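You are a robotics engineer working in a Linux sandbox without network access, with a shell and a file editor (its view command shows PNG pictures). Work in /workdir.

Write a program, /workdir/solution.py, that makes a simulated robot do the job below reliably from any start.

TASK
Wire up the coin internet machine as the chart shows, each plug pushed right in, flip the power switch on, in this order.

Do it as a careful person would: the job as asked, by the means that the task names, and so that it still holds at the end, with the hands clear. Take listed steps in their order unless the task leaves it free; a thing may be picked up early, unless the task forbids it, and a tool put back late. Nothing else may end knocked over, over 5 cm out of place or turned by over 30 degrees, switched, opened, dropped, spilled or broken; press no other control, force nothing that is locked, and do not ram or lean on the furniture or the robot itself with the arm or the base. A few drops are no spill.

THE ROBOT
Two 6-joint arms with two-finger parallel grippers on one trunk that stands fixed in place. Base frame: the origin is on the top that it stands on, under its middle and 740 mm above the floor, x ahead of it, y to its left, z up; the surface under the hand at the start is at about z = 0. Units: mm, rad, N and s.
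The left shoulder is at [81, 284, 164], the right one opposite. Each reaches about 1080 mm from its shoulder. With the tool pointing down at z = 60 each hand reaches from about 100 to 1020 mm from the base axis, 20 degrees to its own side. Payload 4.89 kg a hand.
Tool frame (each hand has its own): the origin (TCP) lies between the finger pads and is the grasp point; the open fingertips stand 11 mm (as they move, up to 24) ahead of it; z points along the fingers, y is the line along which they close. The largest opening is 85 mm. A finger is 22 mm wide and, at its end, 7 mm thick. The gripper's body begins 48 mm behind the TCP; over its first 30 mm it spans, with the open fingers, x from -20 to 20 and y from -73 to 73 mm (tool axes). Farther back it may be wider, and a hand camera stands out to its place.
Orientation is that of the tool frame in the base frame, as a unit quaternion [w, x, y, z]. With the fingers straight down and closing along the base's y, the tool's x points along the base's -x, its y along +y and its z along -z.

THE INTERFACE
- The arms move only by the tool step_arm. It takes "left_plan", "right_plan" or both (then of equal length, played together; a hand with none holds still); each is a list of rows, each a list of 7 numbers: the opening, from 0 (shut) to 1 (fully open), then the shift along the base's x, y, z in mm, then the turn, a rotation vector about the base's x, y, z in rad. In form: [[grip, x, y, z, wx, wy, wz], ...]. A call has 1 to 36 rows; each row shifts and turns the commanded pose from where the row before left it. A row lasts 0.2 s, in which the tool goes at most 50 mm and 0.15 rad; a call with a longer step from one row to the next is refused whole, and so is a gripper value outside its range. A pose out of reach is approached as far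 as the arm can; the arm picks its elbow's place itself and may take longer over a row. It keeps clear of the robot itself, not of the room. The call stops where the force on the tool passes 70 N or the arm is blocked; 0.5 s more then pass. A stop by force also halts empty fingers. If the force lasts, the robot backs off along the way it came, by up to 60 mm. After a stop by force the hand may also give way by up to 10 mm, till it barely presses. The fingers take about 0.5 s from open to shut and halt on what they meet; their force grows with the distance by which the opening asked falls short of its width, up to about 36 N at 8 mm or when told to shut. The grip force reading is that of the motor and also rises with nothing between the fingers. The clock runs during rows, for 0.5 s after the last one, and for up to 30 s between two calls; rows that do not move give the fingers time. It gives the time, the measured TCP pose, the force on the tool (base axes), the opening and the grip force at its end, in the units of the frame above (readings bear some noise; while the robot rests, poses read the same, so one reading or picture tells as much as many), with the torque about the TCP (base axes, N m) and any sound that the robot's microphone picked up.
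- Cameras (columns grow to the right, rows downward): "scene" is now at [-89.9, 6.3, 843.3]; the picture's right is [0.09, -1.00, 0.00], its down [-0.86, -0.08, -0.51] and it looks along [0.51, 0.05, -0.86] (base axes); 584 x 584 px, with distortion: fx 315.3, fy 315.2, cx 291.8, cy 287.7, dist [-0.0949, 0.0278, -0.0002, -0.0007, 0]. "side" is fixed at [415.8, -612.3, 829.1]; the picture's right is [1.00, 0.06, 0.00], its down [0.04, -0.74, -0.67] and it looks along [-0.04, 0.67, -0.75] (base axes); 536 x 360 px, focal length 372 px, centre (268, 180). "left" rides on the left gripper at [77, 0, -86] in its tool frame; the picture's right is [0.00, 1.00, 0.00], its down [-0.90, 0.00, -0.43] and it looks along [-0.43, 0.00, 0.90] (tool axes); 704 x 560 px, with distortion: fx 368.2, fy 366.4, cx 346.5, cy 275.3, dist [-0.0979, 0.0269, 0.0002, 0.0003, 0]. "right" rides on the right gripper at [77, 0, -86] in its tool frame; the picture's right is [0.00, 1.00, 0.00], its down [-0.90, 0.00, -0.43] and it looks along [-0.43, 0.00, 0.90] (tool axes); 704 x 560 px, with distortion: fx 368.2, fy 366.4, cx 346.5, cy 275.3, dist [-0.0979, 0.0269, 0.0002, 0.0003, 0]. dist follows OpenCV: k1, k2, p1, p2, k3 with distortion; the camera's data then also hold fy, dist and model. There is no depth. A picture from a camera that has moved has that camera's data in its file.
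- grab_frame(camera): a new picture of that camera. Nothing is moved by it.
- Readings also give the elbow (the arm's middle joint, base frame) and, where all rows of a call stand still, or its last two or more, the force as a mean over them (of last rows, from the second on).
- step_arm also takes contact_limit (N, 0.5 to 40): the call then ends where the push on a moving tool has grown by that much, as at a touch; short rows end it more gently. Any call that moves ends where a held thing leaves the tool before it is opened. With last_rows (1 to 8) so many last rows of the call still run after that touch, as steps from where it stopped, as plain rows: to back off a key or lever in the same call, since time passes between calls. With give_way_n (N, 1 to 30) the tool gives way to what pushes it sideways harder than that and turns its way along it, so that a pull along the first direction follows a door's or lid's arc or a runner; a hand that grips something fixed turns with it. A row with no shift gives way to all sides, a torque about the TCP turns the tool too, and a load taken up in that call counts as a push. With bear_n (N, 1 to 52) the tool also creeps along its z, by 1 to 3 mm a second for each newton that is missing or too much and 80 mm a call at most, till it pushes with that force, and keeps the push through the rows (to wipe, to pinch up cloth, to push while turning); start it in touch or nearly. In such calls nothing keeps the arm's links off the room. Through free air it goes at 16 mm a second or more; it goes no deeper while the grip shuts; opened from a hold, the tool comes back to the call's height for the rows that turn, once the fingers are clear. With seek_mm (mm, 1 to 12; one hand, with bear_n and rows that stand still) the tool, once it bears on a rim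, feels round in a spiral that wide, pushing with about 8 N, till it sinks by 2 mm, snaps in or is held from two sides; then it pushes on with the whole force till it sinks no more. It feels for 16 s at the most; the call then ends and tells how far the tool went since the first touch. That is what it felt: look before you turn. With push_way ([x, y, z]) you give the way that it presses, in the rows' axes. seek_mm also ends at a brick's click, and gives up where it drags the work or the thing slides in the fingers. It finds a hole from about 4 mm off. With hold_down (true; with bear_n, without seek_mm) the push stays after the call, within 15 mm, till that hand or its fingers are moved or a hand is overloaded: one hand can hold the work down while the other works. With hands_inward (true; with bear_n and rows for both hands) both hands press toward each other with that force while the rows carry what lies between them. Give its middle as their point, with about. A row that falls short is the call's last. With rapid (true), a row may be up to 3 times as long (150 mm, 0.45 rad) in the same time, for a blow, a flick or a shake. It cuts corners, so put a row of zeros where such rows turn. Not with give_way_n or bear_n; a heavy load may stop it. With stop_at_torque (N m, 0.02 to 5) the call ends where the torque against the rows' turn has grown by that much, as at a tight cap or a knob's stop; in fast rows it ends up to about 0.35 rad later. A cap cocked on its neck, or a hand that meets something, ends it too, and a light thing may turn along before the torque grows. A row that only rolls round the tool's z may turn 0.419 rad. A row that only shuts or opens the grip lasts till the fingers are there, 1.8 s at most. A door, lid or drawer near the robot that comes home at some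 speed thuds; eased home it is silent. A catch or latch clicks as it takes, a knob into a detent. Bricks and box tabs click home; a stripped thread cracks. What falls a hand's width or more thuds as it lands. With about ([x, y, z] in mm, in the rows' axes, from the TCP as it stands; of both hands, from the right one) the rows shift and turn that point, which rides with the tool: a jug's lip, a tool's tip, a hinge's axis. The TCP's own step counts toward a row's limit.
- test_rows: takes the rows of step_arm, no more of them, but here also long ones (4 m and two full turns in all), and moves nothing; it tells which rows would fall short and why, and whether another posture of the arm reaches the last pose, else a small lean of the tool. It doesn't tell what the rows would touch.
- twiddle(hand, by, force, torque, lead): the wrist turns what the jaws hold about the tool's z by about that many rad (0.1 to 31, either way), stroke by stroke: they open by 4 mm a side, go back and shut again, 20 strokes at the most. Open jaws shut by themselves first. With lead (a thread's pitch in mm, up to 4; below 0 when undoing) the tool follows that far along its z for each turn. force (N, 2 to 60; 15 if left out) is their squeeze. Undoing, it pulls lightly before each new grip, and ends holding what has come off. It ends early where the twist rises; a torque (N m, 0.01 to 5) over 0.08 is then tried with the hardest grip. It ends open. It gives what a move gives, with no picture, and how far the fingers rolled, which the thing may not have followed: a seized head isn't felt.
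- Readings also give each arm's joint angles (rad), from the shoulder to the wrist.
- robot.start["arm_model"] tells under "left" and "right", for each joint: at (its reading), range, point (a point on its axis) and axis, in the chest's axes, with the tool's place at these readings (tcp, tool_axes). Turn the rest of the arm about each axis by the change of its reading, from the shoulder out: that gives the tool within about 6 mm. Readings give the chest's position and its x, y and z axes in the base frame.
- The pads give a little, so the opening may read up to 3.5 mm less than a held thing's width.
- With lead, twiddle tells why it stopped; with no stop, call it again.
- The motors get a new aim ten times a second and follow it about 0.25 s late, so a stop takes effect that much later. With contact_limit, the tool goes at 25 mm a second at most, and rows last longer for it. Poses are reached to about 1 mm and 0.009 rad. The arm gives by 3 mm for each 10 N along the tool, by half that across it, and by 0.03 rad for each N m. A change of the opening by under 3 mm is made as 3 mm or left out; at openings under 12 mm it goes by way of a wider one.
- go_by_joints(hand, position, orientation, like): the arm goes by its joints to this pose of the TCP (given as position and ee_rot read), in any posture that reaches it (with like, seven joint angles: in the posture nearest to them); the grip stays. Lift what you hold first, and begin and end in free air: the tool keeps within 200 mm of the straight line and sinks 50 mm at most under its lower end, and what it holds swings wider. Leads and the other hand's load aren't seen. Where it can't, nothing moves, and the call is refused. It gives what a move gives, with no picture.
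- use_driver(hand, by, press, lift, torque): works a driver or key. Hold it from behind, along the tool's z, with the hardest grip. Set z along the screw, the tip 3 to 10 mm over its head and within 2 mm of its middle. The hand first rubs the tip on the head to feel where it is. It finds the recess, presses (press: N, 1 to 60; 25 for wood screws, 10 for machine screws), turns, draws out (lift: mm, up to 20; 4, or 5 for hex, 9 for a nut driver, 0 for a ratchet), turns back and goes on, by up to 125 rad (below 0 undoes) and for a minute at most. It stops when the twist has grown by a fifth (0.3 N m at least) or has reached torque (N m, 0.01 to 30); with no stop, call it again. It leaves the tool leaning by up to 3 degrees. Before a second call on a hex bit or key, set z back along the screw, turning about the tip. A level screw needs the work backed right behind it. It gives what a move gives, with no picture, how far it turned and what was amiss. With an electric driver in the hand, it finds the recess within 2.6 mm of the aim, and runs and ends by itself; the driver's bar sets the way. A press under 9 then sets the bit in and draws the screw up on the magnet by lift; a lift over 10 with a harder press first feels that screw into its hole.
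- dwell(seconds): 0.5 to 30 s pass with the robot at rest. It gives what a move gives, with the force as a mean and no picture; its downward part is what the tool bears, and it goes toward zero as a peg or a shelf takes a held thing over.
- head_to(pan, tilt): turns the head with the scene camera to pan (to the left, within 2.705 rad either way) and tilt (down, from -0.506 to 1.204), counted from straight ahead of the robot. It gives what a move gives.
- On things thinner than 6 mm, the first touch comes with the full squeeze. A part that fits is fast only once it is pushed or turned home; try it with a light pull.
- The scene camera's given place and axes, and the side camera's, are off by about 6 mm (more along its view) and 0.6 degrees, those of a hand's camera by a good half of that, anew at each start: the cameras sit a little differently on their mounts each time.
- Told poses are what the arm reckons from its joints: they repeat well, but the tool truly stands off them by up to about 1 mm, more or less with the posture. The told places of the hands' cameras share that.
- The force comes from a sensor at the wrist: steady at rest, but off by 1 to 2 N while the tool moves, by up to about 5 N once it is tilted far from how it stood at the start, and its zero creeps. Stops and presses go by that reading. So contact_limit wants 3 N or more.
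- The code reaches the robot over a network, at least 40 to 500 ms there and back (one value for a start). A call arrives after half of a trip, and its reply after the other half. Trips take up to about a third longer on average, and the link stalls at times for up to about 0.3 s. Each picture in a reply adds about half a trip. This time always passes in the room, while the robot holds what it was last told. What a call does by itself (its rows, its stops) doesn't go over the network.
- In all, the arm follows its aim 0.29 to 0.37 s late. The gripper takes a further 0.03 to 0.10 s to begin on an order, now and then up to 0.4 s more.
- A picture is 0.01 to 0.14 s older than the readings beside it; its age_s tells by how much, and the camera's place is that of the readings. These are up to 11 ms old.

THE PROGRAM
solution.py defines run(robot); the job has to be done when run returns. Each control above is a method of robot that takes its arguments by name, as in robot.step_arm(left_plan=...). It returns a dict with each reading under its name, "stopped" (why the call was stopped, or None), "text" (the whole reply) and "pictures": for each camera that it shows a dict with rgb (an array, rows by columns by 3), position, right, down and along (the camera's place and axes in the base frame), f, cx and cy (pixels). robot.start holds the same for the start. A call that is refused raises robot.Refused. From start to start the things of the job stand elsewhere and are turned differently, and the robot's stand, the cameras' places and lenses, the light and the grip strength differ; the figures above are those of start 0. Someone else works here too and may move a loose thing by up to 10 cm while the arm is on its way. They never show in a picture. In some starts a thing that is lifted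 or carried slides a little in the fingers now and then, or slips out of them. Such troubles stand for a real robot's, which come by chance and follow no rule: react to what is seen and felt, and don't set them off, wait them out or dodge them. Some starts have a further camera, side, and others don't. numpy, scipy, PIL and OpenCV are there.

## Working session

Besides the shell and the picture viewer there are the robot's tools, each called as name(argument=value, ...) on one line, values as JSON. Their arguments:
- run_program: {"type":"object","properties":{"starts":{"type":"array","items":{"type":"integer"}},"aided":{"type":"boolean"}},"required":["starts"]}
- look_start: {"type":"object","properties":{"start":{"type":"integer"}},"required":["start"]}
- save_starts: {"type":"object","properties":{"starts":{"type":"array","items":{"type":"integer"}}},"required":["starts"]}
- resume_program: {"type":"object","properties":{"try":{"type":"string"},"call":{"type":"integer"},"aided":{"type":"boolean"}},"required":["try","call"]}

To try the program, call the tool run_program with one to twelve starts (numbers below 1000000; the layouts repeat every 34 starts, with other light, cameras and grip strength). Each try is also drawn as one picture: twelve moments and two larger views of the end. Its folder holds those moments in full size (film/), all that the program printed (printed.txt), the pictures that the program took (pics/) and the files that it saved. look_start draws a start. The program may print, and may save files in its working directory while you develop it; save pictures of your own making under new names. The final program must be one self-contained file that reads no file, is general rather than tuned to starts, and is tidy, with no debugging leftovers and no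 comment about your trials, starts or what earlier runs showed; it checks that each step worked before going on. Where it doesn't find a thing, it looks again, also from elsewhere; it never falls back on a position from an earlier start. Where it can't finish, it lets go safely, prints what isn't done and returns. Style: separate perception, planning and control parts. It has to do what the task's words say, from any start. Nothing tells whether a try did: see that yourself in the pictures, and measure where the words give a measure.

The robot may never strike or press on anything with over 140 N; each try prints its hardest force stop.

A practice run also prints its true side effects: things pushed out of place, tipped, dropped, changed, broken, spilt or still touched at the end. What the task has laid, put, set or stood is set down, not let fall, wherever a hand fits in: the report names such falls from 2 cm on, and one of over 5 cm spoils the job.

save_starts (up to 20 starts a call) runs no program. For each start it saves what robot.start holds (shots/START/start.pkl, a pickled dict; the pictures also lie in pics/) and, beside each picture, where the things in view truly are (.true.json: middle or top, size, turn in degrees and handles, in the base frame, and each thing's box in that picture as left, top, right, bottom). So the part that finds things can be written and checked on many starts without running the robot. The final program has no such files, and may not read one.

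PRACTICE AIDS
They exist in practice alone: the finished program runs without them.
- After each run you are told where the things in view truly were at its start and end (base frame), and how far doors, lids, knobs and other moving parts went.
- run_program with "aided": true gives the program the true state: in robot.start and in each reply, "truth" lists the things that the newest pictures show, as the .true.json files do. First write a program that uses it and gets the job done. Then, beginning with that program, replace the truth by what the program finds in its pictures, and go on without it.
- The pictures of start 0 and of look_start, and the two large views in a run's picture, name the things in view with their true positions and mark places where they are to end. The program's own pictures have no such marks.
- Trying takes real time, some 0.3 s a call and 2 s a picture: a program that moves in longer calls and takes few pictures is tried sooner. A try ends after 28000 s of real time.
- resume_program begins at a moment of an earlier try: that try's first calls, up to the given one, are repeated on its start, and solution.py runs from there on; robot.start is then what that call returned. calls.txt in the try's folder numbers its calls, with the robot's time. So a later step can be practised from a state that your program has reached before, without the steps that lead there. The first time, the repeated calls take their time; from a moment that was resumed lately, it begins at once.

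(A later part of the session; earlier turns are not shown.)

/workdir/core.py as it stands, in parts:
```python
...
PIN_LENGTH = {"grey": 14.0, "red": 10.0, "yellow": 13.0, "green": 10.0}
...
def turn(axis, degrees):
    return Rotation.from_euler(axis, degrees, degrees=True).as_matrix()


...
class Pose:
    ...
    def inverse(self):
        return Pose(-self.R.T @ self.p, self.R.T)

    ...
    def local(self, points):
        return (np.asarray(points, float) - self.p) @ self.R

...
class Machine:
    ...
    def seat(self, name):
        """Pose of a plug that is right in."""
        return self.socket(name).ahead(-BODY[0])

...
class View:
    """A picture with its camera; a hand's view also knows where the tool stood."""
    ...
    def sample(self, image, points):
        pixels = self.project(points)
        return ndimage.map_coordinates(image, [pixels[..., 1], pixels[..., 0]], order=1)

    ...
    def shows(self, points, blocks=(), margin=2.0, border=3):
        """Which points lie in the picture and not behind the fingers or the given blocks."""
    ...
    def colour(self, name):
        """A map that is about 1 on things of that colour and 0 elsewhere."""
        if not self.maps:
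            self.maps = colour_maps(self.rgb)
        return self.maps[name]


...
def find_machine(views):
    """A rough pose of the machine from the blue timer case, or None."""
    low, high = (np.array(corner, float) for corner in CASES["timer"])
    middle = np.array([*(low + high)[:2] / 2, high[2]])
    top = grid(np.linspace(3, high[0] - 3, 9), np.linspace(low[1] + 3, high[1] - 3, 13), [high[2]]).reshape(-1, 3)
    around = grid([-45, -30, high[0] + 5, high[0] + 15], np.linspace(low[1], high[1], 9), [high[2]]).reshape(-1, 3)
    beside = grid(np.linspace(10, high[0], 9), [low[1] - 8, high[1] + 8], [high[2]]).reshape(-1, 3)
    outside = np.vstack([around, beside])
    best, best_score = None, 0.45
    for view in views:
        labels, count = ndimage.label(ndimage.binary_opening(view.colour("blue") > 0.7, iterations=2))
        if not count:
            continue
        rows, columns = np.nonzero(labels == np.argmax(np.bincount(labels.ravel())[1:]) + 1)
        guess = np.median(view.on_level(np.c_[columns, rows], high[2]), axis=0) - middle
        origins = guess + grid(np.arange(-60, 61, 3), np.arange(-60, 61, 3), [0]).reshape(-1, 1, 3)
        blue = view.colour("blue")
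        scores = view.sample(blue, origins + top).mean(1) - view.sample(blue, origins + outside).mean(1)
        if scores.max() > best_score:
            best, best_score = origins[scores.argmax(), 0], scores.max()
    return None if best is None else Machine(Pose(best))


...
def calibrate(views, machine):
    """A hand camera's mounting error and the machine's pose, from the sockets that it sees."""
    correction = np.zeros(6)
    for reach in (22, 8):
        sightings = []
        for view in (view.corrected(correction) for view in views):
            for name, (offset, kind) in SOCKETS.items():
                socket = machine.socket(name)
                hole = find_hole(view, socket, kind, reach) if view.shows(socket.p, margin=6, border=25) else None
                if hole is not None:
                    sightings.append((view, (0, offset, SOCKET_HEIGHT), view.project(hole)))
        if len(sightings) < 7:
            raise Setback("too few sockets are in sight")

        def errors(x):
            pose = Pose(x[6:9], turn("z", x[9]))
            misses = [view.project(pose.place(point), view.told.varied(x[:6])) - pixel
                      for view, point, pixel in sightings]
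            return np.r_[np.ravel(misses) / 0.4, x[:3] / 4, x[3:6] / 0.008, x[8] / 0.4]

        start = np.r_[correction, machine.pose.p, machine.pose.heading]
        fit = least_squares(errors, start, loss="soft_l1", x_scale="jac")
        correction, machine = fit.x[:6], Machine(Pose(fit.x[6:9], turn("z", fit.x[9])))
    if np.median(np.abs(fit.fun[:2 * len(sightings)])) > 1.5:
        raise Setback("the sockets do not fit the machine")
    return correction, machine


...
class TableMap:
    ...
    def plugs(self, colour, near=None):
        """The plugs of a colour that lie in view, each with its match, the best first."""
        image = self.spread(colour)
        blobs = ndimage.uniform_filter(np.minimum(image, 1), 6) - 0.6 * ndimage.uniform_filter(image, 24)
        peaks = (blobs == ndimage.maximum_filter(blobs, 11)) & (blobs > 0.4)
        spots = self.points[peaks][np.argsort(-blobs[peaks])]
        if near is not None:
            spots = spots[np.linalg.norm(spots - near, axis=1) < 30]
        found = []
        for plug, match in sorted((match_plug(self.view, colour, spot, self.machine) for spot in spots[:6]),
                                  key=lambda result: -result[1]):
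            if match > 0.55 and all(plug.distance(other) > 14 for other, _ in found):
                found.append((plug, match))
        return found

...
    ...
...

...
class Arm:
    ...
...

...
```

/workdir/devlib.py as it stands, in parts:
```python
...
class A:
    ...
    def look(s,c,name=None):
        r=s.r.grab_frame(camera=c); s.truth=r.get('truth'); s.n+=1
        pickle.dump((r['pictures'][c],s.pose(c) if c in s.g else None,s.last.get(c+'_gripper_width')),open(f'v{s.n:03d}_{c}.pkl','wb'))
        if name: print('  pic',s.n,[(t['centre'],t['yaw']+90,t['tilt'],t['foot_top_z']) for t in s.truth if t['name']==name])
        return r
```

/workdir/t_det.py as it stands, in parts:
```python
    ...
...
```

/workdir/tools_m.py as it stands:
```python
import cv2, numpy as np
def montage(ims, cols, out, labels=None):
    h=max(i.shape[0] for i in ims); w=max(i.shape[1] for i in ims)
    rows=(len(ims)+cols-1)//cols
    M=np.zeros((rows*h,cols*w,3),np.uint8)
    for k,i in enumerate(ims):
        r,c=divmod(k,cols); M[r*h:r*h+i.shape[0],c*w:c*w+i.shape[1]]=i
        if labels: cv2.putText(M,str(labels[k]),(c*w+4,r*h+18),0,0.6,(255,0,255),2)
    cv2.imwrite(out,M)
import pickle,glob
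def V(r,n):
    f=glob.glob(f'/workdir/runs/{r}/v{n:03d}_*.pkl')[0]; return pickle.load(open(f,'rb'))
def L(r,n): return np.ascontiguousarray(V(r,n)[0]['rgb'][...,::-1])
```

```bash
# ======================================================================================
# Planning
# ======================================================================================

STAND_OFF = 12.0
CARRY_HEIGHT = 62.0
HOVER_HEIGHT = 95.0
SAFE_HEIGHT = 260.0
LOW_GAP, HIGH_GAP = 1.8, 5.2
HAND_POINTS = {}


def hand_points(opening):
    if opening not in HAND_POINTS:
        HAND_POINTS[opening] = np.vstack([part.lattice(7) for part in finger_blocks(opening)[:4]]
                                         + [part.lattice(14) for part in [*finger_blocks(opening)[4:], *HAND_REAR]])
    return HAND_POINTS[opening]


def clearance(tool, opening, blocks):
    points = tool.place(hand_points(opening))
    near = [block for block in blocks if block.distance(tool.p) < 330]
    return min((float(block.distance(points).min()) for block in near), default=np.inf)


def path_is_clear(poses, opening, blocks, margin):
    for start, end in zip(poses, poses[1:]):
        count = int(max(start.distance(end) / 20, start.angle(end) / 8)) + 1
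        least = min(margin, clearance(start, opening, blocks) - 1, clearance(end, opening, blocks) - 1)
        if any(clearance(start.towards(end, k / count), opening, blocks) < least for k in range(1, count)):
            return False
    return True


def station(side):
    """A pose high over the hand's half of the table, with the camera looking straight down."""
    return Pose((400, 240 * SIDES[side], 340), pointing_down(-25))


def parking(side):
    return Pose((420, 520 * SIDES[side], 380), pointing_down())


def long_way_round(start, goal):
    """Poses that turn the tool to the goal the other way about the vertical."""
    short = (goal.heading - start.heading + 180) % 360 - 180
    swing = short - np.copysign(360, short)
    return [Pose(start.p + k / 3 * (goal.p - start.p), pointing_down(0, start.heading + k / 3 * swing)) for k in (1, 2)]


def routes(side, start, goal):
    """Ways through free air, the shortest first."""
    up, over = start.raised_to(SAFE_HEIGHT), goal.raised_to(SAFE_HEIGHT)
    hub = Pose((400, 130 * SIDES[side], SAFE_HEIGHT + 20), pointing_down())
    yield [goal]
    yield [start.raised_to(goal.p[2]), goal.raised_to(start.p[2]), goal]
    yield [up, over, goal]
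    if start.angle(goal) > 50:
        yield [up, *long_way_round(up, over), over, goal]
    yield [up, hub, over, goal]
    yield [hub, goal]


def lookouts(side, spot, height):
    """Tool poses from which the camera looks down on a spot, the nearest first."""
    above = Pose((spot[0] + 50, spot[1], height), pointing_down(-25))
    return [above.towards(station(side), share) for share in (0, 0.2, 0.4, 0.7, 1)]


def socket_lookouts(side, machine, attempt):
    """Three tool poses that show the middle sockets from different angles and ranges."""
    s, face = SIDES[side], machine.pose.p[0]
    y = -s * 50 * attempt
    return [Pose((face - 110, y + s * 60, 200), pointing_down(10)),
            Pose((face - 70, y + s * 90, 110), pointing_down(28, -20 * s)),
            Pose((face - 70, y + s * 20, 110), pointing_down(25, 25 * s))]


@dataclass
class Grasp:
    """A way to take a plug. A direct one leads to the socket, the others to a free spot."""
    side: str
    direct: bool
    lean: float
    slide: float
    gap: float
    opening: float
    flipped: bool = False
    cost: float = 0.0
    spot: Pose = None

    @property
    def hold(self):
        """The tool's pose in the plug's frame."""
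        axes = turn("y", -self.lean) @ pointing_down(0, 180 if self.flipped else 0)
        height = self.gap - BODY[2] + FINGER_HALF_WIDTH * abs(np.sin(np.radians(self.lean)))
        return Pose((self.slide, 0, height), axes).ahead(z=-FINGERTIP)

    def way_down(self, plug):
        """The tool's poses over the plug, just short of it and around it."""
        tool = plug @ self.hold
        return [tool.ahead(z=-45).raised_to(HOVER_HEIGHT), tool.ahead(z=-22), tool]

    def way_on(self, plug, seat, colour):
        """The plug's poses from where it lies to the front of its socket, or to the free spot."""
        if not self.direct:
            return [plug.shifted(z=7), self.spot.shifted(z=7), self.spot]
        return way_to_socket(plug, seat, colour)


def way_to_socket(plug, seat, colour):
    front = seat.ahead(-PIN_LENGTH[colour] - STAND_OFF)
    room = seat.local(plug.p)[0] + PIN_LENGTH[colour] + STAND_OFF + 10
    clear = plug.shifted(*-max(room, 0) * seat.R[:, 0], ).shifted(z=6)
    return [plug.shifted(z=6), clear, clear.raised_to(CARRY_HEIGHT), front.ahead(-8).raised_to(CARRY_HEIGHT), front]


class Surroundings:
    """What lies around a plug: the cases, other plugs, cords on the table and cords in the air."""

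    def __init__(self, plug, colour, machine, others, cords, hanging):
        self.plug, self.machine, self.colour = plug, machine, colour
        self.blocks = [*machine.blocks.values(),
                       *(Block(other, -BODY, BODY + (8, 0, 0)) for other in others if other.distance(plug) < 120)]
        low, high, everything = [np.zeros((0, 3))], [np.zeros((0, 3))], [np.zeros((0, 3))]
        for name, points in cords.items():
            along, across, _ = np.abs(plug.local(points)).T
            if name == colour:
                points = points[(along > 34) | (across > 15)]
            crosses = name != colour and ((along < 13) & (across < 4)).sum() >= 3
            everything.append(points)
            (high if crosses or name in hanging else low).append(points[np.linalg.norm(points - plug.p, axis=1) < 70])
        self.cords = np.vstack(everything)
        self.low = np.vstack(low) * (1, 1, 0.4)
        self.high = (np.vstack(high)[:, None] + grid([0], [0], (0, 10, 20, 30)).reshape(-1, 3)).reshape(-1, 3)

    def snags(self, grasp):
        """How much cord the fingers would land on or pinch."""
        points = self.high if grasp.gap >= HIGH_GAP else np.vstack([self.high, self.low])
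        x, y, z = (self.plug @ grasp.hold).local(points).T
        return int(((abs(x) < FINGER_HALF_WIDTH + 1) & (abs(y) > 8) & (abs(y) < grasp.opening / 2 + 7)
                    & (z < FINGERTIP + 3) & (z > -15)).sum())

    def has_room(self, grasp):
        poses = grasp.way_down(self.plug)
        above_table = poses[-1].place(hand_points(grasp.opening))[:, 2].min() > 0.8
        return above_table and all(clearance(pose, grasp.opening, self.blocks) > 2.5 for pose in poses)


def grasp_options(around, seat, first_side, failures):
    """Grasps with room for the hand, the most promising first."""
    options = []
    widths = ((OPENING, 0.0), (22.0, 0.6))
    gaps = ((LOW_GAP, 0.0), (HIGH_GAP, 0.8))
    for lean in (15, 10, 20, 5, 0, 27):
        for slide, (gap, a), (opening, b) in itertools.product((-2, -7), gaps, widths):
            cost = abs(lean - 15) / 10 + abs(slide + 2) / 8 + a + b + 5 * failures[True]
            options.append(Grasp(first_side, True, lean, slide, gap, opening, cost=cost))
    for lean, flipped in itertools.product((0, -15, 15, -30, 30, -42, 42), (False, True)):
        for slide, (gap, a), (opening, b) in itertools.product((0, -8, 8, -15, 15), gaps, widths):
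            cost = 6 + abs(lean) / 20 + 2 * flipped + abs(slide) / 8 + a + b + 3 * failures[False]
            options.append(Grasp(first_side, False, lean, slide + lean / 8, gap, opening, flipped, cost))
    for grasp in options:
        snags = around.snags(grasp)
        grasp.cost += 9 + snags / 5 if snags > 1 else 0
    other_side = next(side for side in SIDES if side != first_side)
    options += [Grasp(**{**vars(grasp), "side": other_side, "cost": grasp.cost + 2.5}) for grasp in options]
    tried = set()
    for grasp in sorted(options, key=lambda grasp: grasp.cost):
        kind = (grasp.side, grasp.direct, grasp.lean, grasp.flipped)
        if kind in tried or not around.has_room(grasp):
            continue
        if not grasp.direct or clearance(seat @ grasp.hold, OPENING, around.machine.blocks.values()) > 1.5:
            tried.add(kind)
            yield grasp


def free_spots(around, seat, mate_seat, bases):
    """Places where a plug can be laid to be taken again for its socket, the best first."""
    plug, machine = around.plug, around.machine
    offsets = grid(np.arange(-190, -50, 10), np.arange(-260, 261, 10), [0]).reshape(-1, 3)
    spots = seat.place(offsets) * (1, 1, 0) + (0, 0, BODY[2])
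    cost = np.linalg.norm(spots - plug.p, axis=1) + 0.3 * np.linalg.norm(offsets, axis=1)
    cost += 400 * (np.linalg.norm(spots - plug.p, axis=1) < 20)
    for base in bases:
        cost += 6 * np.maximum(0, 335 - np.linalg.norm(spots[:, :2] - base[:2], axis=1))
    if mate_seat is not None:
        cost += 20 * np.maximum(0, np.linalg.norm(spots - mate_seat.p, axis=1) - CORD_SPAN[around.colour])
    if len(around.cords):
        room = np.linalg.norm(spots[:, None, :2] - around.cords[None, ::2, :2], axis=2).min(1)
        cost += 10 * np.maximum(0, 34 - room)
    chosen = []
    for spot in spots[np.argsort(cost)]:
        if len(chosen) < 3 and all(np.linalg.norm(spot - other) > 35 for other in chosen):
            chosen.append(spot)
    return [lying(*spot[:2], machine.pose.heading) for spot in chosen]


def next_end(colour, plugs, open_sockets, machine):
    """The plug and the socket to join next, so that the lead neither twists nor falls over its other end."""
    seats = {name: machine.seat(name) for name in open_sockets}
    if len(plugs) < 2 or len(seats) < 2:
        return min(itertools.product(plugs, seats), key=lambda pair: pair[0].distance(seats[pair[1]]))
    left, right = sorted(plugs[:2], key=lambda plug: -machine.pose.local(plug.p)[1])
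    left_socket, right_socket = CHART[colour]
    if seats[left_socket].distance(right) > seats[right_socket].distance(left):
        return left, left_socket
    return right, right_socket


# ======================================================================================
# Control
# ======================================================================================

class Arm:
    """One hand with its camera."""

    def __init__(self, robot, side, readings):
        self.robot, self.side, self.readings = robot, side, readings
        self.opening = OPENING
        self.correction = np.zeros(6)
        self.machine = None
        self.mount = self.pose.inverse() @ View.pose_of(robot.start["pictures"][side])
        self.base = np.array(robot.start["arm_model"][side]["point"][0], float)

    @property
    def pose(self):
        w, *xyz = self.readings[self.side + "_ee_rot"]
        return Pose(self.readings[self.side + "_position"], Rotation.from_quat([*xyz, w]).as_matrix())

    @property
    def force(self):
        return np.array(self.readings[self.side + "_contact_force"], float)

    @property
    def width(self):
        return float(self.readings[self.side + "_gripper_width"])

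    def look(self):
        picture = self.robot.grab_frame(camera=self.side)["pictures"][self.side]
        return View(picture, self.correction, self.mount, self.width)

    def play(self, steps, **options):
        """Runs shifts and turns with the present opening; tells whether they ran to their end."""
        for first in range(0, len(steps), 36):
            rows = [[self.opening / FULL_OPENING, *map(float, step)] for step in steps[first:first + 36]]
            self.readings.update(self.robot.step_arm(**{self.side + "_plan": rows}, **options))
            if self.readings["stopped"]:
                return False
        return True

    def steps_through(self, poses, stride, swing=0.14):
        steps = []
        for start, end in zip([self.pose, *poses], poses):
            whole = np.r_[end.p - start.p, Rotation.from_matrix(end.R @ start.R.T).as_rotvec()]
            count = int(max(np.linalg.norm(whole[:3]) / stride, np.linalg.norm(whole[3:]) / swing)) + 1
            steps += [whole / count] * count
        return steps

    def reaches(self, poses):
        rows = [[self.opening / FULL_OPENING, *map(float, step)] for step in self.steps_through(poses, 4000, 2.0)]
        try:
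            return "every row is in reach" in self.robot.test_rows(**{self.side + "_plan": rows})["text"]
        except self.robot.Refused:
            return False

    def follow(self, poses, stride=45.0, touch=None):
        """Goes through the poses; with touch, slowly and only until something resists by that force."""
        options = {} if touch is None else {"contact_limit": touch}
        ran = self.play([*self.steps_through(poses, stride), np.zeros(6)], **options)
        return ran and self.pose.distance(poses[-1]) < 4 and self.pose.angle(poses[-1]) < 3

    def go(self, poses, stride=45.0, touch=None):
        if not self.follow(poses, stride, touch):
            raise Setback(f"the {self.side} arm stopped short")

    def route_to(self, goal, blocks, onward=()):
        for route in routes(self.side, self.pose, goal):
            if path_is_clear([self.pose, *route], OPENING, blocks, 18) and self.reaches([*route, *onward]):
                return route
        return None

    def travel(self, goals, blocks):
        """Goes through free air to the first of the goals that it can reach."""
        for goal in goals:
            route = self.route_to(goal, blocks) if clearance(goal, OPENING, blocks) > 8 else None
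            if route:
                return self.go(route)
        raise Setback(f"the {self.side} arm finds no way")

    def settle_at(self, goal):
        for _ in range(3):
            self.go([goal], stride=10)
            if self.pose.distance(goal) < 0.45:
                break

    def nudge(self, shift):
        """A small shift of the aim, then a rest so that the force reads steadily."""
        return self.play([np.r_[shift, 0, 0, 0], *[np.zeros(6)] * 2])

    def grip(self, opening):
        self.opening = opening
        self.play([np.zeros(6)] * 2)


class Insertion:
    """Pushes a held plug into a socket, feeling for the hole where the pin meets the face."""

    OFFSETS = ((0, 0), (0, 1.3), (0, -1.3), (1.2, 0), (-1.2, 0), (0, 2.6), (0, -2.6), (0, 3.9), (0, -3.9))
    PROBE_FORCE, HOME_FORCE, MOST_FORCE = 13.0, 27.0, 55.0

    def __init__(self, arm, hold, seat, colour):
        self.arm, self.hold, self.seat = arm, hold, seat
        self.pin = PIN_LENGTH[colour]
        self.rest = arm.force
        self.snapped = False

    @property
    def short(self):
        """How far the plug still is from its seat."""
        return -self.seat.local((self.arm.pose @ self.hold.inverse()).p)[0]

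    @property
    def load(self):
        """The force on the plug in the socket's axes."""
        return (self.arm.force - self.rest) @ self.seat.R

    def advance(self, distance):
        """A step inward that also yields to the hole's walls."""
        sideways = np.clip(0.1 * self.load[1:], -0.6, 0.6) if self.short < self.pin - 1.5 else np.zeros(2)
        self.arm.nudge(self.seat.R @ np.r_[distance, sideways])
        self.snapped |= "snap" in self.arm.readings["text"]

    def unload(self):
        for _ in range(3):
            if self.load[0] < -3:
                self.advance(0.85 * ARM_GIVE * self.load[0])

    def enters(self, across, up):
        self.arm.settle_at(self.seat.ahead(-self.pin - 3, across, up) @ self.hold)
        self.rest = self.arm.force
        self.advance(4.5)
        while -self.load[0] < self.PROBE_FORCE and self.short > self.pin - 5:
            self.advance(1.8)
        return self.short < self.pin - 2.2

    def drive_home(self):
        for _ in range(25):
            force = -self.load[0]
            if force > (self.HOME_FORCE if self.snapped else self.MOST_FORCE) or self.short < -3.5:
                break
            self.advance(2.0)
        self.unload()
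        return self.snapped

    def run(self):
        for across, up in self.OFFSETS:
            if self.enters(across, up) and self.drive_home():
                return True
            self.unload()
            self.arm.nudge(-(self.pin + 3 - self.short) * self.seat.R[:, 0])
        return False


class Job:
    def __init__(self, robot):
        self.robot = robot
        readings = dict(robot.start)
        self.arms = {side: Arm(robot, side, readings) for side in SIDES}
        self.machine = None
        self.loose = {colour: [] for colour in CHART}
        self.seated = {}
        self.switched_on = False

    @property
    def blocks(self):
        return list(self.machine.blocks.values()) if self.machine else []

    def use(self, side):
        """Gives one arm the table, with the other out of its way."""
        for arm in self.arms.values():
            if arm.side != side and arm.pose.distance(parking(arm.side)) > 20:
                arm.travel([parking(arm.side)], self.blocks)
        return self.arms[side]

    # ---- looking ---------------------------------------------------------------------

    def survey_machine(self):
        views = [View(self.robot.start["pictures"]["scene"])]
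        for shift in ((0, 0), (60, -120), (-40, 100)):
            for side, arm in self.arms.items():
                lookout = Pose(station(side).p + (shift[0], shift[1] * SIDES[side], 30), pointing_down(-12))
                if arm.follow([lookout]):
                    views.append(arm.look())
            self.machine = find_machine(views)
            if self.machine:
                return
        raise Setback("the machine is not in sight")

    def calibrate_arm(self, side):
        arm, views = self.use(side), []
        for attempt in range(3):
            try:
                for lookout in socket_lookouts(side, self.machine, attempt):
                    arm.travel([lookout, lookout.shifted(20, -40 * SIDES[side], 20)], self.blocks)
                    views.append(arm.look())
                arm.correction, arm.machine = calibrate(views, self.machine)
                self.machine = arm.machine
                return
            except Setback:
                continue
        raise Setback("the sockets are not in sight")

    def look_down(self, side, spot, height=235.0):
        """Looks at the table around a spot and brings the list of loose plugs up to date."""
        arm = self.use(side)
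        arm.travel(lookouts(side, spot, height), self.blocks)
        table = TableMap(arm.look(), arm.machine)
        for colour, known in self.loose.items():
            seats = [arm.machine.seat(name) for name in CHART[colour] if name in self.seated]
            if len(seats) == 2:
                known.clear()
                continue
            taken = [table.view.on_level(table.view.project(seat.p), BODY[2])[0] for seat in seats]
            found = [plug for plug, _ in table.plugs(colour) if all(np.linalg.norm(plug.p - p) > 15 for p in taken)]
            unseen = [plug for plug in known if not table.view.shows(plug.p, self.blocks, margin=14, border=25)
                      and all(plug.distance(other) > 30 for other in found)]
            known[:] = (found + unseen)[:2 - len(seats)]
        return table

    def search(self, colour, count):
        """Looks over the table from one place after another until that many plugs of a colour are known."""
        middle = self.machine.seat(CHART[colour][0]).towards(self.machine.seat(CHART[colour][1]), 0.5).p
        spots = [(middle[0] - 90, middle[1]), *((x, y) for x in (330, 430, 230) for y in (260, -260, 0))]
        for spot in spots:
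            if len(self.loose[colour]) < count:
                self.look_down("left" if spot[1] >= 0 else "right", spot, 320)
        if not self.loose[colour]:
            raise Setback(f"no {colour} plug is in sight")

    # ---- one plug --------------------------------------------------------------------

    def open_sockets(self, colour):
        return [name for name in CHART[colour] if name not in self.seated]

    def choose_grasp(self, colour, plug, socket, table, side, failures):
        machine = table.machine
        seat = machine.seat(socket)
        others = [other for plugs in self.loose.values() for other in plugs if other is not plug]
        others += [machine.seat(name) for name in self.seated]
        hanging = {name for name in self.seated.values()}
        around = Surroundings(plug, colour, machine, others, {name: table.cord(name) for name in CHART}, hanging)
        mate = next((machine.seat(name) for name in CHART[colour] if name in self.seated), None)
        spots = free_spots(around, seat, mate, [arm.base for arm in self.arms.values()])
        for grasp in grasp_options(around, seat, side, failures):
            arm = self.arms[grasp.side]
            for grasp.spot in [None] if grasp.direct else spots:
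                hover, *down = grasp.way_down(plug)
                way = grasp.way_on(plug, seat, colour) + ([seat.ahead(8)] if grasp.direct else [])
                onward = [pose @ grasp.hold for pose in way]
                if not path_is_clear([down[-1], *onward[:-1]], 16.0, self.blocks, 3):
                    continue
                if arm.route_to(hover, self.blocks, down + onward):
                    return grasp
        raise Setback(f"no grasp reaches the {colour} plug")

    def take(self, grasp, colour, plug, top_view):
        """Takes a plug from the table; gives the tool's pose in the plug's frame."""
        arm = self.use(grasp.side)
        arm.opening = grasp.opening
        hover, *down = grasp.way_down(plug)
        route = arm.route_to(hover, self.blocks, down)
        if not route:
            raise Setback(f"no way to the {colour} plug")
        arm.go(route)
        view = arm.look()
        seen, match = match_plug(view, colour, plug.p, arm.machine)
        if match < 0.5 or seen.distance(plug) > 7 or seen.angle(plug) > 15:
            raise Setback(f"the {colour} plug is not where it was")
        plug = seen
        _, near, tool = grasp.way_down(plug)
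        arm.go([near], stride=25)
        if not arm.follow([tool], stride=5, touch=7):
            raise Setback(f"the fingers meet something beside the {colour} plug")
        arm.grip(0.0)
        if not 12.5 < arm.width < 17.8:
            raise Setback(f"the fingers do not close on the {colour} plug alone")
        view = arm.look()
        offset = view.tool.local(plug.p)[1]
        held, match = fit_plug([view], colour, plug.shifted(*-offset * view.tool.R[:, 1]), arm.machine, IN_HAND, True)
        if match < 0.4:
            raise Setback(f"the {colour} plug is not between the fingers")
        return held.inverse() @ view.tool

    def carry(self, arm, hold, way):
        if not arm.follow([pose @ hold for pose in way], stride=20, touch=9) or arm.width < 12:
            raise Setback("the plug is held back or has left the fingers")

    def release(self, arm):
        """Opens the fingers and draws them off upward."""
        arm.grip(23.0)
        away = arm.pose.ahead(z=-22)
        arm.follow([away, away.ahead(z=-15).raised_to(HOVER_HEIGHT)], stride=20)
        arm.opening = OPENING

    def plug_in(self, arm, hold, colour, socket):
        seat = arm.machine.seat(socket)
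        view = arm.look()
        expected = view.tool @ hold.inverse()
        held, match = fit_plug([view], colour, expected, arm.machine, IN_HAND, True)
        if match < 0.4 or abs(expected.local(held.p)[0]) > 2.0:
            raise Setback(f"the {colour} plug has slid in the fingers")
        hole = find_hole(view, arm.machine.socket(socket), SOCKETS[socket][1], 5, upper_part=True)
        if hole is not None:
            seat = seat.ahead(y=seat.local(hole)[1] - expected.local(held.p)[1])
        if not Insertion(arm, hold, seat, colour).run():
            raise Setback(f"the {colour} plug does not go into {socket}")
        self.seated[socket] = colour

    def let_go(self, arm):
        """Sets down what the hand may hold, in front of the machine, and lifts the hand."""
        if arm.opening == 0 and arm.width > 3 and arm.pose.p[2] > 42:
            room = max(0.0, self.machine.pose.local(arm.pose.p)[0] + 85)
            back = arm.pose.shifted(*-room * self.machine.pose.R[:, 0])
            arm.follow([back], stride=10, touch=12)
            arm.follow([arm.pose.shifted(z=27.5 - arm.pose.p[2])], stride=4, touch=4)
        if arm.pose.p[2] < HOVER_HEIGHT - 5 or arm.opening == 0:
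            self.release(arm)

    def join_next(self, colour, failures):
        """One attempt at the next plug of a lead: into its socket, or else to a better place."""
        sockets = self.open_sockets(colour)
        self.search(colour, len(sockets))
        plug, socket = next_end(colour, self.loose[colour], sockets, self.machine)
        side = "left" if self.machine.seat(socket).p[1] + plug.p[1] >= 0 else "right"
        table = self.look_down(side, plug.p)
        if not self.loose[colour]:
            raise Setback(f"the {colour} plug has gone")
        plug, socket = next_end(colour, self.loose[colour], sockets, self.machine)
        grasp = self.choose_grasp(colour, plug, socket, table, side, failures)
        arm = self.arms[grasp.side]
        try:
            hold = self.take(grasp, colour, plug, table.view)
            self.carry(arm, hold, grasp.way_on(arm.pose @ hold.inverse(), arm.machine.seat(socket), colour))
            self.loose[colour].remove(plug)
            if grasp.direct:
                self.plug_in(arm, hold, colour, socket)
            else:
                self.loose[colour].append(grasp.spot)
            self.release(arm)
        except Setback:
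            failures[grasp.direct] += 1
            self.let_go(arm)
            raise

    def wire(self, colour):
        failures, left = {True: 0, False: 0}, None
        for _ in range(16):
            if left != len(self.open_sockets(colour)):
                failures, left = {True: 0, False: 0}, len(self.open_sockets(colour))
            if not left:
                return
            try:
                self.join_next(colour, failures)
            except Setback as setback:
                print(f"Trying again: {setback}.")
        if self.open_sockets(colour):
            raise Setback(f"the {colour} lead could not be plugged in")

    # ---- the switch ------------------------------------------------------------------

    def read_switch(self, arm):
        spot = arm.machine.pose.place(SWITCH_PIVOT)
        for back, tilt in ((40, 5), (10, -10), (70, 15)):
            arm.travel([Pose(spot + (-back, 0, 120), pointing_down(tilt))], self.blocks)
            state = switch_is_on(arm.look(), arm.machine)
            if state is not None:
                return state
        raise Setback("the switch is not in sight")

    def flip_switch(self):
        arm = self.use("left")
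        for extra in (0.0, 2.0, 4.0):
            if self.read_switch(arm):
                break
            machine = arm.machine
            axes = machine.pose.R @ pointing_down(10)
            way = -machine.pose.R[:, 1]
            start = Pose(machine.knob(False) - 24 * way - (0, 0, 9), axes).ahead(z=-FINGERTIP)
            travel = np.linalg.norm(machine.knob(True) - machine.knob(False)) + 24 - KNOB_RADIUS - 9 + extra
            arm.opening = 0.0
            arm.go([start.shifted(z=35)])
            arm.go([start], stride=5, touch=8)
            rest = arm.force
            for _ in range(30):
                if (arm.pose.p - start.p) @ way > travel - 1 or (rest - arm.force) @ way > 48:
                    break
                arm.nudge(2.5 * way)
            arm.follow([start, start.shifted(z=45)], stride=15)
            arm.opening = OPENING
        self.switched_on = self.read_switch(arm)

    # ---- the whole job ---------------------------------------------------------------

    def run(self):
        self.survey_machine()
        for side in ("right", "left"):
            self.calibrate_arm(side)
        for colour in CHART:
            self.wire(colour)
        self.flip_switch()

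    def finish(self):
        """Takes both hands clear and says what is left undone."""
        for arm in self.arms.values():
            try:
                self.let_go(arm)
                arm.travel([parking(arm.side), station(arm.side)], self.blocks)
            except (Setback, self.robot.Refused):
                print(f"The {arm.side} arm stays where it is.")
        undone = [f"{colour} plug into {name}" for colour in CHART for name in self.open_sockets(colour)]
        undone += [] if self.switched_on else ["power switch on"]
        print("Not done: " + ", ".join(undone) if undone else "The machine is wired up and switched on.")


def run(robot):
    job = Job(robot)
    try:
        job.run()
    except (Setback, robot.Refused) as reason:
        print(f"Stopping: {reason}.")
    job.finish()
E
cat > t_det.py <<'E'
import core, pickle, json, time, sys
from core import *
from tools_m import *
np.set_printoptions(precision=2,suppress=True,linewidth=200)
for s in (0,3,9,10,19,27):
    st=pickle.load(open(f'shots/{s}/start.pkl','rb'))
    T=json.load(open(f'shots/{s}/pics/000_scene.true.json'))['things']
    piv=[t for t in T if t['name']=='power switch']
    class R: start=st
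    rd=dict(st); arms={h:Arm(R,h,rd) for h in SIDES}
    def view(n,h,c=np.zeros(6)):
        p,_,w=V(f'007_start{s}',n); return View(p,c,arms[h].mount,w)
    t=time.time()
    m=find_machine([View(st['pictures']['scene'])]); m2=find_machine([view(1,'left'),view(2,'right')])
    print(s,piv and np.array(piv[0]['pivot'])-[35,0,82],m and m.pose.p,m2 and m2.pose.p,'%.1f'%(time.time()-t)); m=m or m2
    for h,ns,n0 in(('left',(4,5,6),1),('right',(8,9,10),2)):
        t=time.time(); c,M=calibrate([view(n,h) for n in ns],m); print('  ',h,c[:3],np.degrees(c[3:]),M.pose.p,'%.2f'%M.pose.heading,'%.1f'%(time.time()-t))
        t=time.time(); tm=TableMap(view(n0,h,c),M); out=[]
        for col in CHART:
            for p,q in tm.plugs(col):
                tr=[(np.array(x['centre'])+turn('z',x['yaw']+90)[:,0]*(10-PIN_LENGTH[col])/2,x['yaw']+90) for x in T if x['name']==col+' plug']
                if not tr: out.append(col+' ?'); continue
                b=min(tr,key=lambda x:np.linalg.norm(x[0]-p.p)); e=p.local(b[0]); out.append('%s %.1f %.1f %.0f° q%.2f'%(col[:3],e[0],e[1],p.heading-b[1],q))
        print('     ',' | '.join(out),'%.1f'%(time.time()-t))
E
python t_det.py
```

```text
0 [428. -15.   0.] [421.67 -18.32   0.  ] [424.67 -16.4    0.  ] 0.3
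   left [ 1.59 -1.13 -3.63] [-0.   -0.    0.03] [427.11 -14.85  -0.01] -0.01 0.6
      gre 1.6 0.9 0° q0.89 | gre 1.1 1.0 1° q0.88 | red 0.4 1.0 -2° q0.89 | red 1.2 0.1 -0° q0.87 | yel 0.7 0.4 -0° q0.88 | yel 0.8 1.0 -1° q0.84 | gre 0.6 0.2 -1° q0.81 0.5
   right [-2.13 -0.04 -5.51] [-0.21  0.35 -0.24] [426.98 -14.84   0.03] 0.08 0.6
      gre 2.7 -0.0 -1° q0.86 | red 0.5 1.4 -2° q0.82 | yel 1.8 1.2 0° q0.84 | yel 1.9 0.4 1° q0.82 | yel 55.2 -34.1 48° q0.58 | gre 0.2 0.1 -0° q0.85 | gre 0.5 -0.0 1° q0.84 0.5
3 [ 428. -165.    0.] [ 430.56 -162.79    0.  ] [ 428.31 -170.09    0.  ] 0.2
   left [-0.53 -7.34 -4.26] [-0.18  0.37  0.03] [ 427.87 -165.78    0.14] 0.14 0.6
      gre 1.6 2.0 0° q0.88 | gre 0.9 1.7 -1° q0.87 | red -0.5 1.9 -0° q0.84 | red -0.7 1.2 -0° q0.83 | yel 2.0 1.4 -1° q0.84 | yel 0.2 1.5 -1° q0.81 0.5
   right [-1.8  -0.88  2.23] [-0.06  0.03 -0.  ] [ 428.7  -164.83   -0.04] -0.08 0.5
      gre -0.8 2.5 0° q0.89 | red -1.2 1.6 1° q0.84 | red -1.4 2.7 2° q0.82 | yel -0.6 1.8 4° q0.87 | yel -0.2 1.7 -0° q0.86 | gre -1.0 1.1 -0° q0.85 | gre -1.4 1.1 -1° q0.79 0.5
9 [ 378. -115.    0.] [ 371.76 -122.15    0.  ] [ 379.29 -140.59    0.  ] 0.2
   left [ 0.67 -1.34  0.27] [ 0.4   0.34 -0.12] [ 378.74 -114.23   -0.08] 0.44 0.6
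      gre 1.4 -0.9 1° q0.89 | gre -0.0 0.1 -0° q0.87 | red -0.3 -0.7 1° q0.84 | red -1.4 -0.4 -0° q0.79 | yel -1.4 -0.5 0° q0.82 0.4
   right [ 1.64  1.67 -3.3 ] [0.31 0.11 0.01] [ 378.95 -115.36   -0.07] -0.10 0.6
      gre 0.8 3.1 -1° q0.83 | red -2.1 0.1 0° q0.81 | red -1.6 0.3 -0° q0.79 | yel -0.6 0.9 0° q0.91 | yel -1.7 1.5 1° q0.86 | gre -1.6 1.0 0° q0.87 | gre -0.5 1.3 0° q0.87 0.6
10 [428. -65.   0.] [409.95 -62.85   0.  ] [437.23 -99.47   0.  ] 0.2
   left [-1.78  0.74  4.42] [ 0.16  0.2  -0.04] [427.92 -64.24  -0.03] 0.09 0.6
      gre 1.5 -1.3 1° q0.84 | gre 2.7 -1.5 1° q0.82 | red 0.7 -1.5 0° q0.88 | red 0.3 -1.7 -1° q0.85 | yel 1.1 -1.2 -1° q0.85 | yel 0.2 -2.6 -0° q0.83 0.5Traceback (most recent call last):
  File "/workdir/t_det.py", line 17, in <module>
    t=time.time(); c,M=calibrate([view(n,h) for n in ns],m); print('  ',h,c[:3],np.degrees(c[3:]),M.pose.p,'%.2f'%M.pose.heading,'%.1f'%(time.time()-t))
                       ~~~~~~~~~^^^^^^^^^^^^^^^^^^^^^^^^^^^
  File "/workdir/core.py", line 351, in calibrate
    raise Setback("too few sockets are in sight")
core.Setback: too few sockets are in sight
```

```bash
cd /workdir; df -h /workdir | tail -1; python - <<'E'
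import re
s=open('core.py').read()
s=s.replace('''        blue = view.colour("blue")
        scores = view.sample(blue, origins + top).mean(1) - view.sample(blue, origins + outside).mean(1)
''','''
        def blueness(points):
            return np.where(view.shows(points), view.sample(view.colour("blue"), points), 0.4).mean(1)

        scores = blueness(origins + top) - blueness(origins + outside)
''')
s=s.replace('''        views = [View(self.robot.start["pictures"]["scene"])]
''','''        views = []
''')
s=s.replace("for reach in (22, 8):","for reach, enough in ((25, 4), (8, 7)):").replace("if len(sightings) < 7:","if len(sightings) < enough:")
s=s.replace("if match > 0.55 and","if match > 0.6 and")
open('core.py','w').write(s)
E
cat > solution.py <<'E'
import sys; sys.path.insert(0,'/workdir')
from devwrap import run
E
cat > devwrap.py <<'E'
"""development only: runs core with logging"""
import core, pickle, time, traceback, numpy as np, cv2, builtins
from core import *
np.set_printoptions(precision=1,suppress=True,linewidth=250)
S=dict(t=0,n=0,call=0,truth=None,ins=[],f=None,events=[])
def log(*a): print('%6.1f c%-3d'%(S['t'],S['call']),*a,file=S['f'],flush=True)
def tplugs(col):
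    return [(np.array(x['centre'])+turn('z',x['yaw']+90)[:,0]*(10-PIN_LENGTH[col])/2,x['yaw']+90,x['tilt'],x['foot_top_z']) for x in (S['truth'] or []) if x['name']==col+' plug']
def terr(col,p):
    t=tplugs(col)
    if not t: return ''
    b=min(t,key=lambda x:np.linalg.norm(x[0]-p.p)); return 'TRUE d%s h%.0f tilt%s z%s'%(p.local(b[0]),(b[1]-p.heading+180)%360-180,b[2],b[3])
class Proxy:
    def __init__(s,r): s.r=r; s.start=r.start; s.Refused=r.Refused
    def __getattr__(s,name):
        f=getattr(s.r,name)
        def call(**kw):
            S['call']+=1
            try: o=f(**kw)
            except s.Refused as e: log('REFUSED',name,e); raise
            S['t']=o.get('time_s',S['t'])
            if o.get('truth') is not None: S['truth']=o['truth']
            if name=='test_rows' and 'every row' not in o['text']: log('   test:',list(kw)[0][:5],o['text'][:170].replace('\n',' '))
            if name=='step_arm':
                ex=[l for l in o['text'].split('\n') if l and not l.startswith(('time_s','left_','right_','chest','head'))]
                if ex: log('   step:',list(kw)[0][:5],' | '.join(ex)[:220])
            return o
        return call
def wrap(owner,name,after=None,before=None):
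    if not hasattr(owner,name): return
    f=getattr(owner,name)
    def g(*a,**k):
        if before: before(*a,**k)
        r=f(*a,**k)
        if after: after(r,*a,**k)
        return r
    setattr(owner,name,g)
def saved(v,arm):
    S['n']+=1; p=dict(v.picture); p['rgb']=cv2.imencode('.png',np.asarray(p['rgb']))[1]
    pickle.dump(dict(pic=p,corr=arm.correction,mount=(arm.mount.p,arm.mount.R),w=arm.width,machine=arm.machine and (arm.machine.pose.p,arm.machine.pose.R),truth=S['truth']),open('v%03d.pkl'%S['n'],'wb'))
    log('view',S['n'],arm.side,arm.pose.p,'w',arm.width,'tool-told',v.tool.p-arm.pose.p)
def install():
    wrap(Arm,'look',saved)
    wrap(core,'find_machine',lambda r,*a: log('rough machine',r and r.pose.p))
    wrap(core,'calibrate',lambda r,*a: log('calib',r[0][:3],np.degrees(r[0][3:])*10,r[1].pose.p,'%.2f'%r[1].pose.heading))
    wrap(Job,'look_down',lambda r,j,*a: log('  loose',' ; '.join('%s %s %.0f'%(c[:4],p.p[:2].round(),p.heading) for c,l in j.loose.items() for p in l)))
    wrap(Job,'choose_grasp',lambda g,j,col,plug,sock,*a: log('GRASP',col,plug.p,'%.0f'%plug.heading,'->',sock,{k:(v if k!='spot' else v and v.p) for k,v in vars(g).items()}) or (g.direct or S['events'].append('reloc-'+col)))
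    def fit(r,views,col,plug,m,free,held=False):
        if held: log('  held fit',col,'d',plug.local(r[0].p),'q%.2f'%r[1],terr(col,r[0]))
    wrap(core,'fit_plug',fit)
    wrap(Job,'take',lambda h,j,g,col,*a: log('  took',col,'w',j.arms[g.side].width,'plug in tool',h.inverse().p,'F',j.arms[g.side].force))
    def hole(r,v,sock,kind,reach,upper_part=False):
        if upper_part: log('  hole',r if r is None else sock.local(r))
    wrap(core,'find_hole',hole)
    def adv(r,i,d):
        p=i.seat.local((i.arm.pose@i.hold.inverse()).p); log('    push %4.1f'%d,'short %.1f depth %.1f'%(i.short,i.pin-i.short),'yz',p[1:],'F',i.load,'SNAP' if 'snap' in i.arm.readings['text'] else '')
        if 'snap' in i.arm.readings['text']: S['ins'].append('%s/%.0fN/%s'%(S['tries'],S['peak'],str(p[1:]).replace(' ',',')))
        S['peak']=max(S.get('peak',0),-i.load[0])
    wrap(Insertion,'advance',adv)
    wrap(Insertion,'run',None,lambda i:S.update(tries=0))
    wrap(Insertion,'enters',lambda r,i,*a: log('  enters',a,r),lambda *a:S.update(tries=S['tries']+1,peak=0))
    wrap(core,'switch_is_on',lambda r,*a: log('switch',r))
    def pr(*a):
        log('PRINT',*a); S['events'].append(' '.join(map(str,a)).replace('Trying again: ',''))
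    core.print=pr
def run(robot):
    S['f']=open('log.txt','w'); S['truth']=robot.start.get('truth'); install(); t=time.time()
    try: core.run(Proxy(robot))
    except Exception: log(traceback.format_exc()); S['events'].append(traceback.format_exc()[-400:])
    log('SUMMARY',S['events'],S['ins'])
    print('t=%.0f real=%.0f'%(S['t'],time.time()-t),' | '.join(S['events'])[-600:])
E
cat > dv.py <<'E'
import pickle,cv2,numpy as np,glob,core
from core import *
from tools_m import montage
np.set_printoptions(precision=2,suppress=True,linewidth=200)
def rd(run):
    g=sorted(glob.glob(f'/workdir/runs/{run}')); return g[-1]
def load(run,n):
    d=pickle.load(open(f'{rd(run)}/v{n:03d}.pkl','rb')); p=dict(d['pic']); p['rgb']=cv2.imdecode(p['rgb'],1)
    v=View(p,d['corr'],Pose(*d['mount']),d['w']); v.truth=d['truth']; v.machine=d['machine'] and Machine(Pose(*d['machine'])); return v
def bgr(v): return np.ascontiguousarray(v.picture['rgb'][...,::-1])
if __name__=='__main__':
    import sys
    run=sys.argv[1]; ns=[int(x) for x in sys.argv[2:]]
    k=1 if len(ns)<=2 else .75 if len(ns)<=6 else .6
    montage([cv2.resize(bgr(load(run,n))[:460],None,fx=k,fy=k,interpolation=cv2.INTER_AREA) for n in ns],2 if len(ns) in(2,4) else min(len(ns),3 if len(ns)<=9 else 4),'/workdir/tmp/a.png',labels=ns)
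E
```

```text
/dev/vda        252G  1.9G   80G   3% /
```

run_program(starts=[0], aided=true)

```text
start 0: the program ran to its end; ended at 552 s after 359 calls; force stops 0; side effects: none; picture: runs/008_start0/film.png
truly, at the start (base frame, mm): grey lead middle [276.0, 329.0, 3.0]; grey plug middle [389.0, 346.0, 7.0], turned -116.0 degrees; grey plug middle [331.0, 229.0, 7.0], turned -116.0 degrees; red lead middle [204.0, 242.0, 4.0]; red plug middle [287.0, 322.0, 7.0], turned -83.0 degrees; red plug middle [303.0, 183.0, 7.0], turned -83.0 degrees; yellow lead middle [234.0, 67.0, 3.0]; yellow plug middle [373.0, 176.0, 7.0], turned -106.0 degrees; yellow plug middle [307.0, -54.0, 7.0], turned -106.0 degrees; green lead middle [240.0, -209.0, 3.0]; green plug middle [335.0, -111.0, 7.0], turned -88.0 degrees; green plug middle [341.0, -301.0, 7.0], turned -88.0 degrees; power switch middle [463.0, -7.0, 100.0], turned to -25.0 degrees (shut -25.0, open 25.0); wiring chart middle [667.0, 67.0, 163.0], turned -89.0 degrees
truly, at the end (base frame, mm): grey lead middle [329.0, 288.0, 17.0]; grey plug middle [416.0, 340.0, 40.0], turned -90.0 degrees; grey plug middle [416.0, 240.0, 40.0], turned -90.0 degrees; red lead middle [324.0, 112.0, 24.0]; red plug middle [414.0, 185.0, 40.0], turned -91.0 degrees; red plug middle [414.0, 40.0, 40.0], turned -90.0 degrees; yellow lead middle [324.0, -33.0, 17.0]; yellow plug middle [415.0, 130.0, 40.0], turned -90.0 degrees; yellow plug middle [415.0, -160.0, 40.0], turned -90.0 degrees; green lead middle [331.0, -142.0, 22.0]; green plug middle [414.0, -15.0, 40.0], turned -90.0 degrees; green plug middle [414.0, -270.0, 40.0], turned -90.0 degrees; power switch middle [463.0, -23.0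, 100.0], turned to 25.0 degrees (shut -25.0, open 25.0)
truly, parts that move: power switch turns from -25 (shut) to 25 (open) degrees: -25 at the start, -25 to 25 on the way, 25 at the end
t=552 real=724 reloc-red | reloc-red | the fingers meet something beside the red plug. | The machine is wired up and switched on.
```

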